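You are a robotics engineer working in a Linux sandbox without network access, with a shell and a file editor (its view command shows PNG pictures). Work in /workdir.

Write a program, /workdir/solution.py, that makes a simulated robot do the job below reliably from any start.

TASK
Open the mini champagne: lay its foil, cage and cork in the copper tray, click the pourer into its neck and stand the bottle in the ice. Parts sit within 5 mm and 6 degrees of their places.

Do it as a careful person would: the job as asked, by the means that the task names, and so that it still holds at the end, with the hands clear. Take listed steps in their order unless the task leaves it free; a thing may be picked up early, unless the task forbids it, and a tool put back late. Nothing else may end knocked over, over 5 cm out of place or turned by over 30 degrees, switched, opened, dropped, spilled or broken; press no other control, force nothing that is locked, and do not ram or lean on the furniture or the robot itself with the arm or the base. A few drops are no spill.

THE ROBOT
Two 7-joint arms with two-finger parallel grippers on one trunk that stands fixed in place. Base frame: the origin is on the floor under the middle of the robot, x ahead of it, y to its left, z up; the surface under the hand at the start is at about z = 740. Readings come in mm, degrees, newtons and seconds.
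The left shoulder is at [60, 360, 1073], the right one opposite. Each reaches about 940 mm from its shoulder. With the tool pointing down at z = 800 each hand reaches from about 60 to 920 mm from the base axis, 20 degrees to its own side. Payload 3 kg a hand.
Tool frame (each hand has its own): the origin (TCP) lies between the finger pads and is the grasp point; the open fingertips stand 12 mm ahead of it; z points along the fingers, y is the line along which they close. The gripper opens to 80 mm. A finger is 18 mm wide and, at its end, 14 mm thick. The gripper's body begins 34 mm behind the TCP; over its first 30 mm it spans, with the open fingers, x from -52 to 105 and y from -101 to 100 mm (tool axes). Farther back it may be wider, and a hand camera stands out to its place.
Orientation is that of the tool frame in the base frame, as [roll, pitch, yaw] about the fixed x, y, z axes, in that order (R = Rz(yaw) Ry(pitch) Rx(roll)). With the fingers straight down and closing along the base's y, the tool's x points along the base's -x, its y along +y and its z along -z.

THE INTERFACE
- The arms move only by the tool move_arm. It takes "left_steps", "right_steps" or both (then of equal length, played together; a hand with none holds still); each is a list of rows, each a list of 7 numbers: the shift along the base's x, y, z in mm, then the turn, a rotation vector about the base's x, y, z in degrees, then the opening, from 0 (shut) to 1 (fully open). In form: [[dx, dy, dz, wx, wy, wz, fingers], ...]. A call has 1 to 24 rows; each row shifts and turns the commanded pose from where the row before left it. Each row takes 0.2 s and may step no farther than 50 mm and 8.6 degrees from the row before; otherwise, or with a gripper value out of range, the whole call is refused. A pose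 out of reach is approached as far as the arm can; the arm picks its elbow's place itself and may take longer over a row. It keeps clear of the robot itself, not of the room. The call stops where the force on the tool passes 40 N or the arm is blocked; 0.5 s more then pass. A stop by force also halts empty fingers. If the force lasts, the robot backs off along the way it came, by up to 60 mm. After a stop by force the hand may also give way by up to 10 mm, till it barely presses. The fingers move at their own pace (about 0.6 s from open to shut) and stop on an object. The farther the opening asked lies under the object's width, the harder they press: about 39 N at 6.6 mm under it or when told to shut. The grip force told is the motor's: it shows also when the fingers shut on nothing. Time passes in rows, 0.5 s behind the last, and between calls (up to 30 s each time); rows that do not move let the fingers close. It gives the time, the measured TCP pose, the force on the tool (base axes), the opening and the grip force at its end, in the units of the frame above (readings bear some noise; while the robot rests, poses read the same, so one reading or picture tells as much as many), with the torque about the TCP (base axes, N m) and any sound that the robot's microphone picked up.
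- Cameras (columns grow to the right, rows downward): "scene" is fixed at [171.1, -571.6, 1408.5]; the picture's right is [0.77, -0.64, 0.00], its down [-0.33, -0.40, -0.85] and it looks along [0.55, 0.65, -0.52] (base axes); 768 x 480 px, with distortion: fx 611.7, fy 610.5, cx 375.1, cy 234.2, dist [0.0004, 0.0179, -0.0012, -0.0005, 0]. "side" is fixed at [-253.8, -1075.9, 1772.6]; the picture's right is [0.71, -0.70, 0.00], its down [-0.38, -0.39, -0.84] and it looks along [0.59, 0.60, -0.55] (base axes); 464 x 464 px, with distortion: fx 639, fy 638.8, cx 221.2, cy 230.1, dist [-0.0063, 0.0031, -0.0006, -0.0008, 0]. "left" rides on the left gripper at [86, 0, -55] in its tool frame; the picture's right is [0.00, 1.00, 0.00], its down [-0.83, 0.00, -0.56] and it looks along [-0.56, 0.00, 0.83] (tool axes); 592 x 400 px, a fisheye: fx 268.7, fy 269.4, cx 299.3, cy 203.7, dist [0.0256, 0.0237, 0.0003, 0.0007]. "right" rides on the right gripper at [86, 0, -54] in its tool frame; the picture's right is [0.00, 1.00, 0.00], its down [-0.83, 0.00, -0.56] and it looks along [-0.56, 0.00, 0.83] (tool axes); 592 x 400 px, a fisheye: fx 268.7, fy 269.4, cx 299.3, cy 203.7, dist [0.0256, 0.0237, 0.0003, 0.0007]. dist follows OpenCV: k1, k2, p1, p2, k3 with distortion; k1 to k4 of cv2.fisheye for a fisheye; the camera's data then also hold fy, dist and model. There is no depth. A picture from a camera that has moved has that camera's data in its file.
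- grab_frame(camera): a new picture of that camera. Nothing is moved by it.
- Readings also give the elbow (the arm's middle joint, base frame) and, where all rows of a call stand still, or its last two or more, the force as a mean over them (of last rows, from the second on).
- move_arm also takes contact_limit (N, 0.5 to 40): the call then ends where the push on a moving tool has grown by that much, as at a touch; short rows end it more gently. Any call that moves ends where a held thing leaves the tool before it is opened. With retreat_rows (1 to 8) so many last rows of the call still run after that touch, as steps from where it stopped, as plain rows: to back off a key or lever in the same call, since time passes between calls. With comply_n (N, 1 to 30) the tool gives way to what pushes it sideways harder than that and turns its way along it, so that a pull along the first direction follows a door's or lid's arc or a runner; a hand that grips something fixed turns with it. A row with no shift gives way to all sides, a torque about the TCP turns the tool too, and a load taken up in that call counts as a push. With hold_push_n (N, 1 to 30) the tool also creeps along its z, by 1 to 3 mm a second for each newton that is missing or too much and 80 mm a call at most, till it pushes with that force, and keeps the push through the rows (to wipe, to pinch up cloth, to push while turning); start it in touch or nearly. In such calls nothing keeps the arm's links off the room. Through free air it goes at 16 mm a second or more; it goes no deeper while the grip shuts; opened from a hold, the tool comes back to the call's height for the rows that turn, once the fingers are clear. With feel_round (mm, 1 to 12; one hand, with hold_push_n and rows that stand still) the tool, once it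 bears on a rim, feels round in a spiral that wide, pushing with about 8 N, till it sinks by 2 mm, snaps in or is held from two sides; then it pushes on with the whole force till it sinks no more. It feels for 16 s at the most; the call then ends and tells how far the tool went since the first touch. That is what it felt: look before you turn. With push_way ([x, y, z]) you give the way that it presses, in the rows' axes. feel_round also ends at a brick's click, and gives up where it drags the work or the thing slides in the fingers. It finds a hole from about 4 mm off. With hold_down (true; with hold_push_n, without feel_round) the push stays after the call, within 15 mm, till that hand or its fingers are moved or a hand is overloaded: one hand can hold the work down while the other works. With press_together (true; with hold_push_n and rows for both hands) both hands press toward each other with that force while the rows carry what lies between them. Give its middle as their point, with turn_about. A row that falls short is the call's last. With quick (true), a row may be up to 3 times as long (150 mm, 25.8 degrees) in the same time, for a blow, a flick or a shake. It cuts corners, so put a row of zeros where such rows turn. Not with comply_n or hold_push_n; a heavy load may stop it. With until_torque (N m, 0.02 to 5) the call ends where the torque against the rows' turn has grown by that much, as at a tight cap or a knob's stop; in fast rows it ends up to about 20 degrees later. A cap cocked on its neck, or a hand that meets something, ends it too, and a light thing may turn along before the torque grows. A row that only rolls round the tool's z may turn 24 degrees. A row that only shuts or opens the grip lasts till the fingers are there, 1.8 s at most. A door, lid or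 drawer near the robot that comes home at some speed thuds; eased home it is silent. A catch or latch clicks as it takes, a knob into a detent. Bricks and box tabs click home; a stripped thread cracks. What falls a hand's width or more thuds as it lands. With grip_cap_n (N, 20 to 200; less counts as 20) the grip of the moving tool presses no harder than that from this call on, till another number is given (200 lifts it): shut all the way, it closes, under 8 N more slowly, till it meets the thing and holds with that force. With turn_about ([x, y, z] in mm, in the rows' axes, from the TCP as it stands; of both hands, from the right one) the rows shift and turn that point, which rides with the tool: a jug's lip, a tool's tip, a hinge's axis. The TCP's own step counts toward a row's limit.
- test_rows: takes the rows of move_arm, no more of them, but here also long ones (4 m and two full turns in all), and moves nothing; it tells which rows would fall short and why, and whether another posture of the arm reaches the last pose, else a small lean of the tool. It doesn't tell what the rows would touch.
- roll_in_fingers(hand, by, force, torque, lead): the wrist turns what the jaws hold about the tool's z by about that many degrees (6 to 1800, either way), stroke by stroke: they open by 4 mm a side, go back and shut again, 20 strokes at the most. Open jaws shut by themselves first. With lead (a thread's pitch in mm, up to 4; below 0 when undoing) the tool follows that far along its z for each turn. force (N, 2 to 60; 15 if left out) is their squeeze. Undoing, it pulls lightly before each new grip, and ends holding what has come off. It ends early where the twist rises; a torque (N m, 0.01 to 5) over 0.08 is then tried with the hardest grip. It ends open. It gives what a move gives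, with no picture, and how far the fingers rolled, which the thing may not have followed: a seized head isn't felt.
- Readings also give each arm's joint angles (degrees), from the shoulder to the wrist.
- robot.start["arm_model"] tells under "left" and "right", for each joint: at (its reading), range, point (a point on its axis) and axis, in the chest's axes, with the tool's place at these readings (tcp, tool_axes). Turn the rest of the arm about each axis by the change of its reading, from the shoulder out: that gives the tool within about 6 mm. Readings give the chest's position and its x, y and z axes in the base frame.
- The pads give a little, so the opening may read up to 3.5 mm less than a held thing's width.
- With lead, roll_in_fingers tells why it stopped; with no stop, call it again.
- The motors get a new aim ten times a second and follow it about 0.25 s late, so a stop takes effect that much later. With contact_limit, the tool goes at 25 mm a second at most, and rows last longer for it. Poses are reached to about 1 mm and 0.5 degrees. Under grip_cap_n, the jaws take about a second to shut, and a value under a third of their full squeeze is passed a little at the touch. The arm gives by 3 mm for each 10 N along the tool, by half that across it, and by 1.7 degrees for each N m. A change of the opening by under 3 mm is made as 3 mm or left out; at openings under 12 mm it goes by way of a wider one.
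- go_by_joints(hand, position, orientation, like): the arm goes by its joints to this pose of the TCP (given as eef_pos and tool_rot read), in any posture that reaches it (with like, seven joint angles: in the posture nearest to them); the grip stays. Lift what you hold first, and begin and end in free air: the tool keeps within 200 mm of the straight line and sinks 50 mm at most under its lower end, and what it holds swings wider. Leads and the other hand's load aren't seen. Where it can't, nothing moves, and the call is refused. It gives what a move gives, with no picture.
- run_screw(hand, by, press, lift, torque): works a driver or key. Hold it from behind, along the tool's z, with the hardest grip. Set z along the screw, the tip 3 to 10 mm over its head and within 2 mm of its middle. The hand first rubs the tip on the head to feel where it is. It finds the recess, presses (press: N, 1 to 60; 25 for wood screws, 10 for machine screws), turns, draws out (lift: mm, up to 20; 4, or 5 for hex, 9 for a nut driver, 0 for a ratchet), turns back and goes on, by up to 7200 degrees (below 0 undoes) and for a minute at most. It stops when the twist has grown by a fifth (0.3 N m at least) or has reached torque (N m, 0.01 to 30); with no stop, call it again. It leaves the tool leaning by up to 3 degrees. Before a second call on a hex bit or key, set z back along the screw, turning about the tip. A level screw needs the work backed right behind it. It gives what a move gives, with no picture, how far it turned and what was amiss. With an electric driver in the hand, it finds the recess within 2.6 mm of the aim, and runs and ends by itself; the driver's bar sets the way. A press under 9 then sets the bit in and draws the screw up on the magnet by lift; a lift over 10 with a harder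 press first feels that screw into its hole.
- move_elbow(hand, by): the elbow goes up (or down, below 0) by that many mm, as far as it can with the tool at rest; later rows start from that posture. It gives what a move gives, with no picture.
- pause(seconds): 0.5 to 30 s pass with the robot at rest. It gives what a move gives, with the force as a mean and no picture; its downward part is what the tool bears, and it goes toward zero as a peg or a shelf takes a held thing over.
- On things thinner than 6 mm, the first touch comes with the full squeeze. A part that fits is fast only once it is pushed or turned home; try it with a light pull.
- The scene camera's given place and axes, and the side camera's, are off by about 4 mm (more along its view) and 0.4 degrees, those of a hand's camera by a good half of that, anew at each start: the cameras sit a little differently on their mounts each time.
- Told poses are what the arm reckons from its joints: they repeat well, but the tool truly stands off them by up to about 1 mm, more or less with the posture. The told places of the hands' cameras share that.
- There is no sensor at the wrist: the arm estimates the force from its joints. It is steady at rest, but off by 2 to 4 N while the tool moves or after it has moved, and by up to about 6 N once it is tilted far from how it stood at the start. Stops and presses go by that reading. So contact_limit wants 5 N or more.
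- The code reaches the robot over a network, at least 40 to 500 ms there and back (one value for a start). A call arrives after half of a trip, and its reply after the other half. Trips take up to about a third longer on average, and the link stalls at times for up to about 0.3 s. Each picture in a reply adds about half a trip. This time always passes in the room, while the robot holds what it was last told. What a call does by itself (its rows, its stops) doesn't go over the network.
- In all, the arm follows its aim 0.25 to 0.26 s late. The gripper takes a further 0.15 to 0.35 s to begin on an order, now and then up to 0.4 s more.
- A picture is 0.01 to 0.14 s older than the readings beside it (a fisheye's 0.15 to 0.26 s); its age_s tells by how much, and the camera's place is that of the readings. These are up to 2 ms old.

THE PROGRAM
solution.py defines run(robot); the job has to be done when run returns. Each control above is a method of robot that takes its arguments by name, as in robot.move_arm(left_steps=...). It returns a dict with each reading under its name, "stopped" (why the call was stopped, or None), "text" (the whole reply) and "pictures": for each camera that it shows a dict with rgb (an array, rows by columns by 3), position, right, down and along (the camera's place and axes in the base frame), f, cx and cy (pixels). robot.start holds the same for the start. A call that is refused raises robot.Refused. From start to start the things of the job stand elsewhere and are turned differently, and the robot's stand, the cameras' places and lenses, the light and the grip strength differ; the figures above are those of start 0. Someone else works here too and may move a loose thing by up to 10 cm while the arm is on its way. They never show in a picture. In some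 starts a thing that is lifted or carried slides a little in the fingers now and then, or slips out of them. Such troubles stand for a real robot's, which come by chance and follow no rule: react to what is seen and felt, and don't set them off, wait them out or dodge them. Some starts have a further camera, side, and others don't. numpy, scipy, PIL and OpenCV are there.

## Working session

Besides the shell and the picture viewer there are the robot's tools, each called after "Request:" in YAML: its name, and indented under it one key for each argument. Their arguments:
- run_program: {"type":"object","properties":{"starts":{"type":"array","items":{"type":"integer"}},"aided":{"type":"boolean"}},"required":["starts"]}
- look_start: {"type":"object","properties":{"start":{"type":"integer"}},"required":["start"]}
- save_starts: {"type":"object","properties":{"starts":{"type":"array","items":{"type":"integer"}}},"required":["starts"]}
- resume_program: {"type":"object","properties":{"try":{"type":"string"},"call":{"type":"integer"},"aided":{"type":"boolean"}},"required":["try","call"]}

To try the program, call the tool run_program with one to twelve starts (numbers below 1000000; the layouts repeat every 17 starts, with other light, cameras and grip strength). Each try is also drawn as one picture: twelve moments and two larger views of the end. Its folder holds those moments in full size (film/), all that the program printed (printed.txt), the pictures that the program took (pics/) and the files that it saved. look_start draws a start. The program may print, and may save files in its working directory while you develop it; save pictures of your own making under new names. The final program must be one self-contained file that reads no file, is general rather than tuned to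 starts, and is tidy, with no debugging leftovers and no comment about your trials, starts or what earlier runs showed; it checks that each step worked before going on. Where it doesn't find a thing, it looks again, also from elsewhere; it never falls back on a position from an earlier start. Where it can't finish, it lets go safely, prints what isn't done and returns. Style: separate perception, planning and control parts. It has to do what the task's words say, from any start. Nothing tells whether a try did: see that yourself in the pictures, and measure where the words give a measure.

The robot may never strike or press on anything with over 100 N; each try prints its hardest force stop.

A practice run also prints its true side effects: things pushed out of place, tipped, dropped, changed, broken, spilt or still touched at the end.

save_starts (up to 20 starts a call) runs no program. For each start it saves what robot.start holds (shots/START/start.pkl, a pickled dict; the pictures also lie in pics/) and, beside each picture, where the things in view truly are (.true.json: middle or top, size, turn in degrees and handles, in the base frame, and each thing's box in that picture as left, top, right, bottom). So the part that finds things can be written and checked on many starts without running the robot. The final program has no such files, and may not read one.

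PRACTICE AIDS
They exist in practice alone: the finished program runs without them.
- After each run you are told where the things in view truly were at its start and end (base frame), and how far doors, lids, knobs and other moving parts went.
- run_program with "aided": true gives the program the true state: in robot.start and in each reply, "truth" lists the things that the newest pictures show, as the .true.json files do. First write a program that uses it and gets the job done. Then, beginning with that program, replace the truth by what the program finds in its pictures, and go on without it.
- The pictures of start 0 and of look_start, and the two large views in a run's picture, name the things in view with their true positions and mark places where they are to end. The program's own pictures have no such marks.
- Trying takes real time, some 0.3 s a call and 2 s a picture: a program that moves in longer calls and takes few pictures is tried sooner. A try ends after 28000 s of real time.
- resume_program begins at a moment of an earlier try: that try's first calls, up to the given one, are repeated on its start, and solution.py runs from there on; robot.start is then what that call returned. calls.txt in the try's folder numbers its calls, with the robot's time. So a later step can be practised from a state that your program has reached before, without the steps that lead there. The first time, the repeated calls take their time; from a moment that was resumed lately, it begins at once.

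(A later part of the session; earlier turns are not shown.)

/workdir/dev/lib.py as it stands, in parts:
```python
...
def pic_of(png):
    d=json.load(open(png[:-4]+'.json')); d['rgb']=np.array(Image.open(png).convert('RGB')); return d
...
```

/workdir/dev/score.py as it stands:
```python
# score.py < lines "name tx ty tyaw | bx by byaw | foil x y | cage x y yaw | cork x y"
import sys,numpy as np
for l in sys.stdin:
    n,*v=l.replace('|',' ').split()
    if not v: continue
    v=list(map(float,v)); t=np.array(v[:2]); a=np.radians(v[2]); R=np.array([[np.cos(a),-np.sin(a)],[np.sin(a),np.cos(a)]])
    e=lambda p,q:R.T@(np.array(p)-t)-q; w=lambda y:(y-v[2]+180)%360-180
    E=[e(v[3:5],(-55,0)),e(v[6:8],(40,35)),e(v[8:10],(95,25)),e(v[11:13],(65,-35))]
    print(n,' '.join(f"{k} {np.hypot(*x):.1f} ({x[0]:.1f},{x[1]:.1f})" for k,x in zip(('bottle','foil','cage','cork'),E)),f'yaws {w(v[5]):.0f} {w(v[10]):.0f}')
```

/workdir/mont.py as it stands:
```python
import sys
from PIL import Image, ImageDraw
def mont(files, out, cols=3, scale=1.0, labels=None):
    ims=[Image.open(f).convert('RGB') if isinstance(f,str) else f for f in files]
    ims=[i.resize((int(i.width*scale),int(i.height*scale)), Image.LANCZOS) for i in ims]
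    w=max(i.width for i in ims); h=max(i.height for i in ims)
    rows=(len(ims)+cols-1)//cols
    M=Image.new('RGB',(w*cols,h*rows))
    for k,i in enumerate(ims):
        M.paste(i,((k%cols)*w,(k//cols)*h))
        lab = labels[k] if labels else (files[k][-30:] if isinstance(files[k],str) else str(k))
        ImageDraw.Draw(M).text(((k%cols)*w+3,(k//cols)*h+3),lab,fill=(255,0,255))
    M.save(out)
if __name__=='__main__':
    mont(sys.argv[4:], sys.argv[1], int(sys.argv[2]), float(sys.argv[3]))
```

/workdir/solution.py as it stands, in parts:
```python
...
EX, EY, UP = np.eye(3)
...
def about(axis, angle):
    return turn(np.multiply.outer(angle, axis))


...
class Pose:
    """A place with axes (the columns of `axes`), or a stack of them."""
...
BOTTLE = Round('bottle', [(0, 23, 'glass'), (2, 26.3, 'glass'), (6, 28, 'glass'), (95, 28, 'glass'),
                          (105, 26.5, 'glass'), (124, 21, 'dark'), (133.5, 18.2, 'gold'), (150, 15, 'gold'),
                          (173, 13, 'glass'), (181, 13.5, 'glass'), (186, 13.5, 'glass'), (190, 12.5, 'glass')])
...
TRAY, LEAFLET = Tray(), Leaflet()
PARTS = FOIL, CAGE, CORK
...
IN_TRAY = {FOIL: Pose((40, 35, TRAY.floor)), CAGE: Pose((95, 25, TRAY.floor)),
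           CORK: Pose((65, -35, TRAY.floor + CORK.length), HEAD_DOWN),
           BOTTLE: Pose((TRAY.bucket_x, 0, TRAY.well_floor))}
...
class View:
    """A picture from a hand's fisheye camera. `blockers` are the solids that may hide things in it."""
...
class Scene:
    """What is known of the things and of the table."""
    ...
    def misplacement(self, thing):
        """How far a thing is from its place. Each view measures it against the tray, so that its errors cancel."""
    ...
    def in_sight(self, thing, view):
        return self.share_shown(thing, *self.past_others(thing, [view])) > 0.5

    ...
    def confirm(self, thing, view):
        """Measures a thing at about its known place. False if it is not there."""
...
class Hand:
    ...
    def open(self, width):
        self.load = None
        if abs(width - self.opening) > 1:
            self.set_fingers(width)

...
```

```bash
cd /workdir && md5sum solution.py && python dev/score.py <<'E'
268 802 -188 88 801 -243 91 769 -147 780 -92 88 839 -125
269 798 -154 -82 790 -99 -81 839 -188 837 -244 -82 774 -223
270 795 -60 107 811 -113 107 750 -31 743 24 107 809 15
271 734 -88 79 723 -143 81 708 -41 0 0 0 0 0
272 744 -154 -72 727 -102 -72 792 -181 797 -235 -73 730 -227
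274 766 -83 -51 732 -39 -50 819 -94 846 -141 -50 780 -155
275 751 -59 -176 808 -55 -176 714 -97 659 -92 -175 682 -28
E
sed -n 60,135p runs/103_start276/calls.txt | awk '{printf "%s:%s:%s ",$1,$2,substr($4,1,2)}'; echo; ls runs/103_start276/pics | grep png | tr '\n' ' '; ls runs | grep -E "start(191|208|225|242|259|276|157|174|140|123|21|4)$"
```

```text
cd6ed87b6d27d82b4a9c5a690865b113  solution.py
268 bottle 0.9 (-0.0,-0.9) foil 0.6 (-0.2,-0.6) cage 0.4 (0.2,0.3) cork 0.8 (-0.7,0.2) yaws 3 0
269 bottle 0.6 (-0.6,-0.3) foil 1.1 (-0.6,0.9) cage 1.2 (-0.4,1.1) cork 1.6 (-0.0,1.6) yaws 1 0
270 bottle 0.4 (-0.4,0.2) foil 1.0 (0.9,-0.4) cage 0.6 (0.5,0.2) cork 2.6 (2.6,-0.3) yaws 0 0
271 bottle 1.1 (-1.1,0.3) foil 1.3 (1.2,-0.5) cage 727.7 (-148.7,712.3) cork 781.4 (-118.7,772.3) yaws 2 -79
272 bottle 0.3 (0.3,-0.1) foil 2.4 (0.5,2.3) cage 1.6 (-1.6,0.4) cork 0.9 (0.1,-0.9) yaws 0 -1
274 bottle 1.4 (-0.6,1.3) foil 2.0 (1.9,-0.7) cage 0.8 (0.4,0.7) cork 0.6 (-0.2,0.6) yaws 1 1
275 bottle 2.1 (-2.1,-0.0) foil 0.5 (-0.4,0.3) cage 1.8 (-0.9,1.5) cork 1.8 (1.7,-0.7) yaws 0 1
60:157.1:gr 61:165.4:mo 62:166.5:mo 63:168.1:mo 64:174.1:go 65:175.2:mo 66:176.8:pa 67:177.3:gr 68:180.9:mo 69:183.3:mo 70:184.5:mo 71:185.8:mo 72:187.2:mo 73:189.3:mo 74:192.4:mo 75:195.3:mo 76:198.2:mo 77:200.2:mo 78:201.8:mo 79:204.1:mo 80:205.6:mo 81:206.9:mo 82:208.6:mo 83:210.1:mo 84:211.4:mo 85:212.9:mo 86:214.4:mo 87:215.9:mo 88:217.2:mo 89:219.5:mo 90:220.8:mo 91:223.1:mo 92:226.8:mo 93:228.3:mo 94:229.7:pa 95:230.1:gr 96:231.8:mo 97:236.9:mo 98:238.4:mo 99:240.4:mo 100:241.9:mo 101:243.2:mo 102:249.4:mo 103:250.9:pa 104:251.3:gr 105:253.6:mo 106:258.6:go 107:260.0:mo 108:261.4:pa 109:261.9:gr 110:264.3:mo 111:269.3:go 112:270.8:mo 113:272.1:pa 114:272.6:gr 115:285.2:mo 116:286.6:pa 117:287.1:gr 118:288.9:mo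 119:291.9:mo 120:294.0:mo 121:295.1:mo 122:296.4:mo 123:297.7:mo 124:299.0:mo 125:300.3:mo 126:301.7:mo 127:303.4:mo 128:304.5:mo 129:306.0:mo 130:307.3:mo 131:308.8:mo 132:310.1:mo 133:311.6:mo 134:313.2:mo 135:314.6:mo 
000_left.png 000_right.png 000_scene.png 000_side.png 002_left.png 004_right.png 007_left.png 009_right.png 013_right.png 019_right.png 032_right.png 044_left.png 066_right.png 072_right.png 078_right.png 087_right.png 119_right.png 130_right.png 135_right.png 141_right.png 145_right.png 175_right.png 186_right.png 192_right.png 198_right.png 203_right.png 233_right.png 244_right.png 250_right.png 255_right.png 261_right.png 283_right.png 293_right.png 298_right.png 304_right.png 309_right.png 333_right.png 343_right.png 348_right.png 354_right.png 359_right.png 384_right.png 394_right.png 399_right.png 404_right.png 407_right.png 444_right.png 454_right.png 459_right.png 463_right.png 466_right.png 488_right.png 498_right.png 503_right.png 506_right.png 510_right.png 541_right.png 552_right.png 557_right.png 560_right.png 563_right.png 588_right.png 031_start4
038_start4
061_start157
063_start174
065_start191
068_start191
069_start191
070_start191
071_start191
072_start191
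073_start191
074_start191
075_start191
076_start191
077_start191
084_start208
086_start225
096_start242
100_start259
103_start276
```

View /workdir/runs/103_start276/film.png

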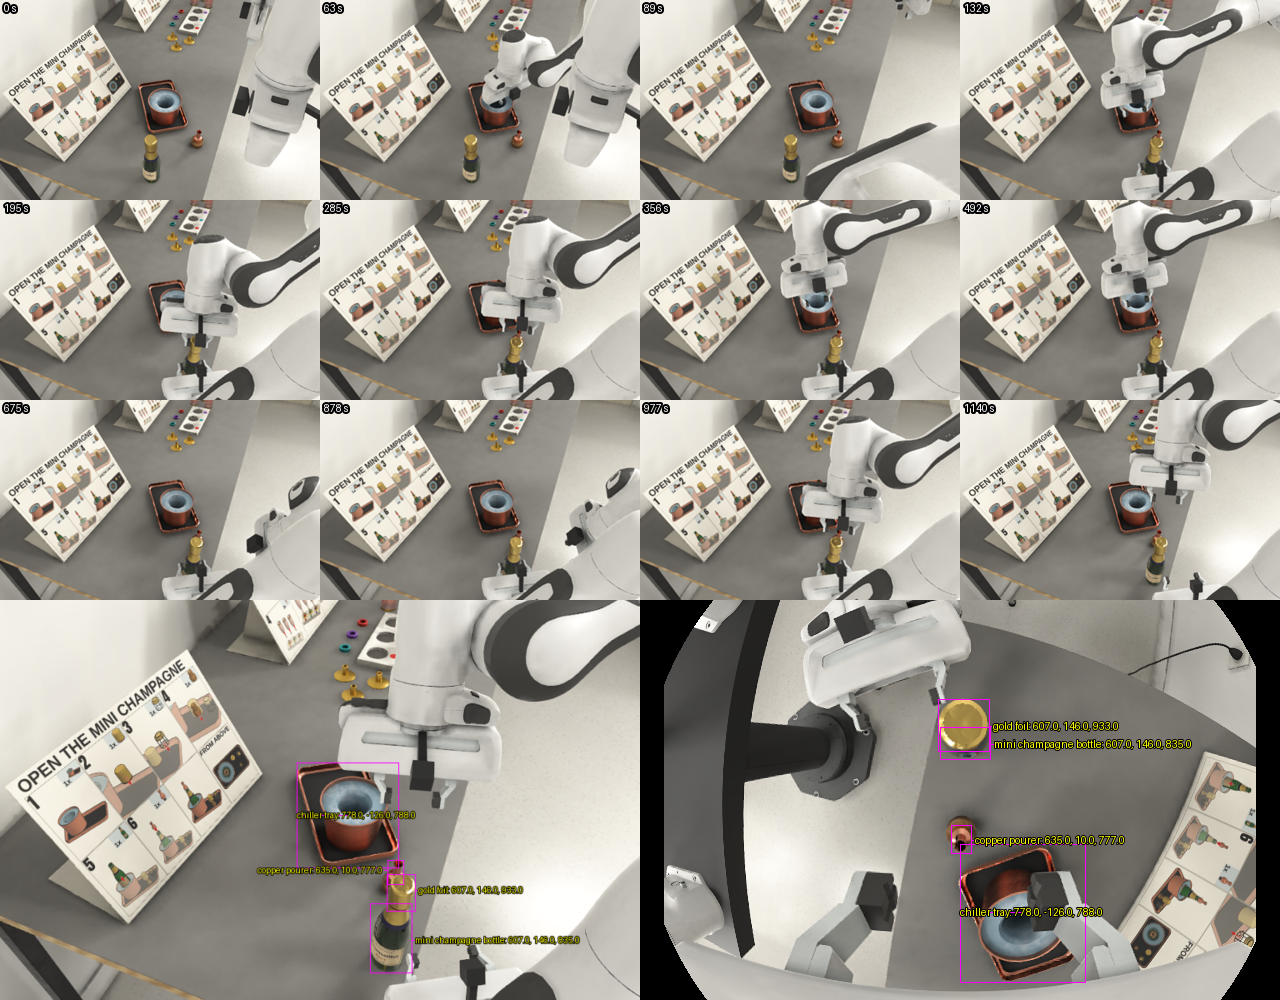

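View /workdir/runs/103_start271/film.png

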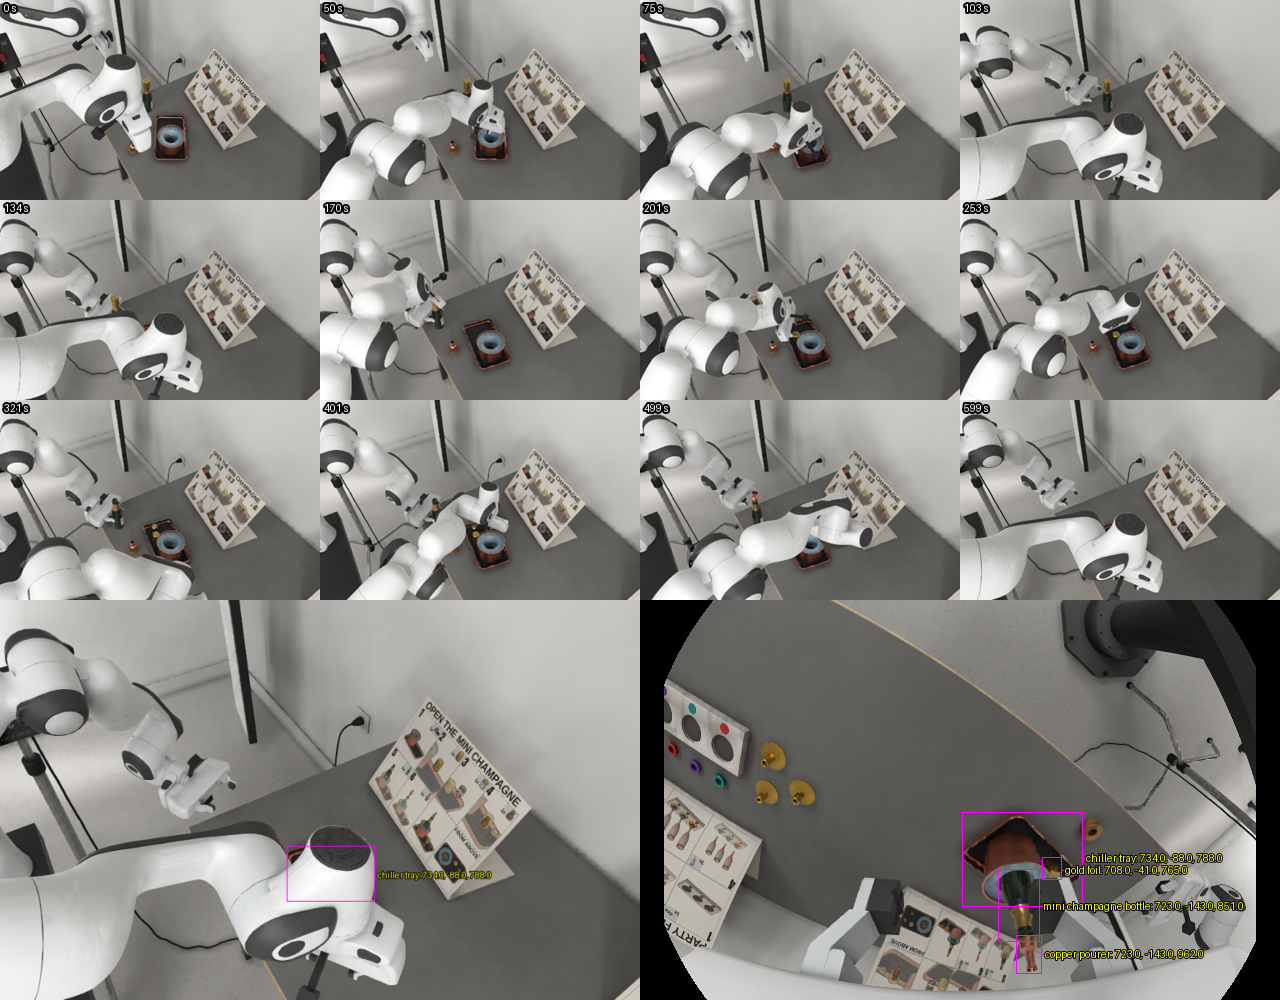

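```bash
cd /workdir/dev && export OMP_NUM_THREADS=1 OPENBLAS_NUM_THREADS=1 && cat > z13.py <<'E'
from lib import *
png=sorted(glob.glob('/workdir/runs/103_start271/pics/*_right.png'))
tray=Pose((734,-88,740),about(UP,79)); ims=[]
for p in png[-2:]:
    v=View(pic_of(p),Pose(),[])
    sc=Scene(); sc.bases={}; sc.poses={TRAY:tray,BOTTLE:tray@IN_TRAY[BOTTLE],**{t:tray@IN_TRAY[t] for t in PARTS}}
    print(p[-14:],'tray',sc.confirm(TRAY,v),[(t.name,sc.in_sight(t,v),sc.confirm(t,v),round(sc.misplacement(t),1)) for t in PARTS])
    ims.append(Image.open(p).convert('RGB'))
ims+= [Image.open(f'/workdir/runs/103_start276/pics/{n}_right.png').convert('RGB') for n in (119,175)]
W=Image.new('RGB',(592*2,800))
for i,im in enumerate(ims): W.paste(im,(592*(i%2),400*(i//2)))
W.save('/tmp/chk.png')
E
timeout 60 python z13.py; cd ..; md5sum solution.py runs/103_start276/solution.py
```

```text
/299_right.png tray True [('foil', np.True_, True, np.float64(2.5)), ('cage', np.True_, True, np.float64(2.0)), ('cork', np.True_, True, np.float64(1.5))]
/305_right.png tray True [('foil', np.True_, True, np.float64(2.0)), ('cage', np.True_, True, np.float64(1.5)), ('cork', np.True_, True, np.float64(1.8))]
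cd6ed87b6d27d82b4a9c5a690865b113  solution.py
cd6ed87b6d27d82b4a9c5a690865b113  runs/103_start276/solution.py
```

View /tmp/chk.png

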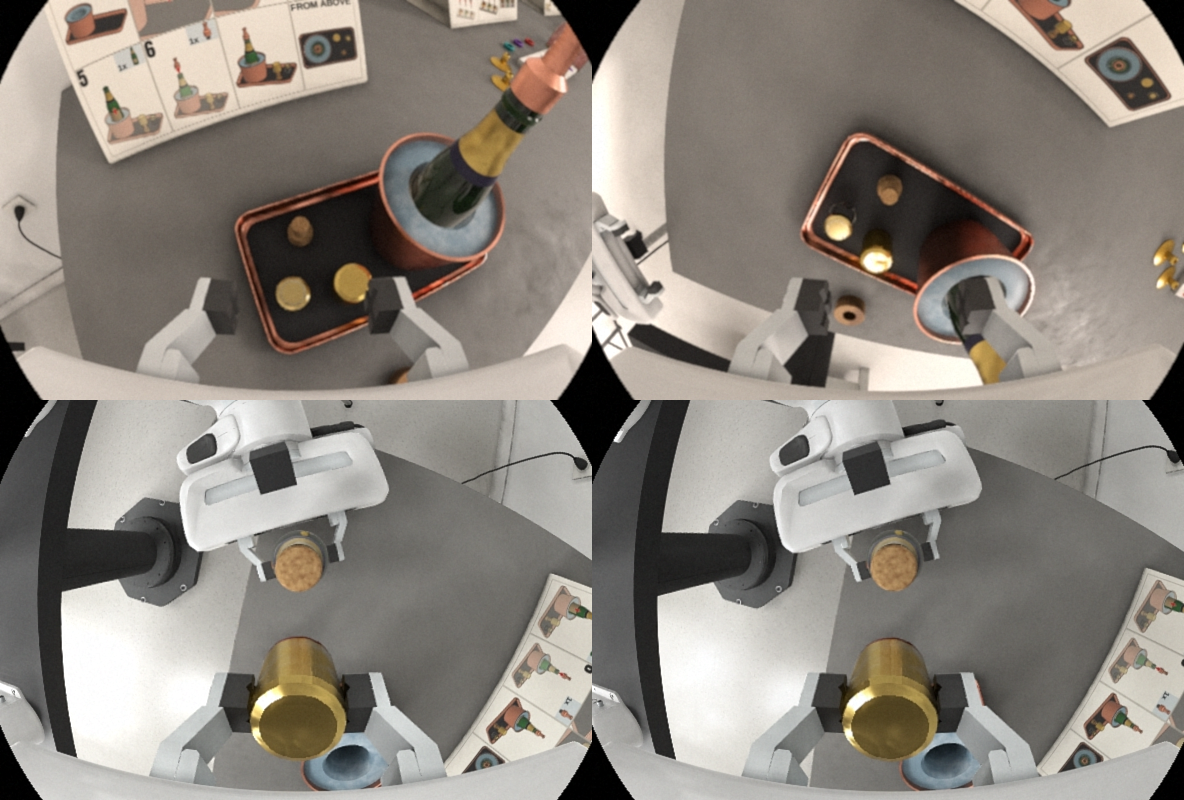

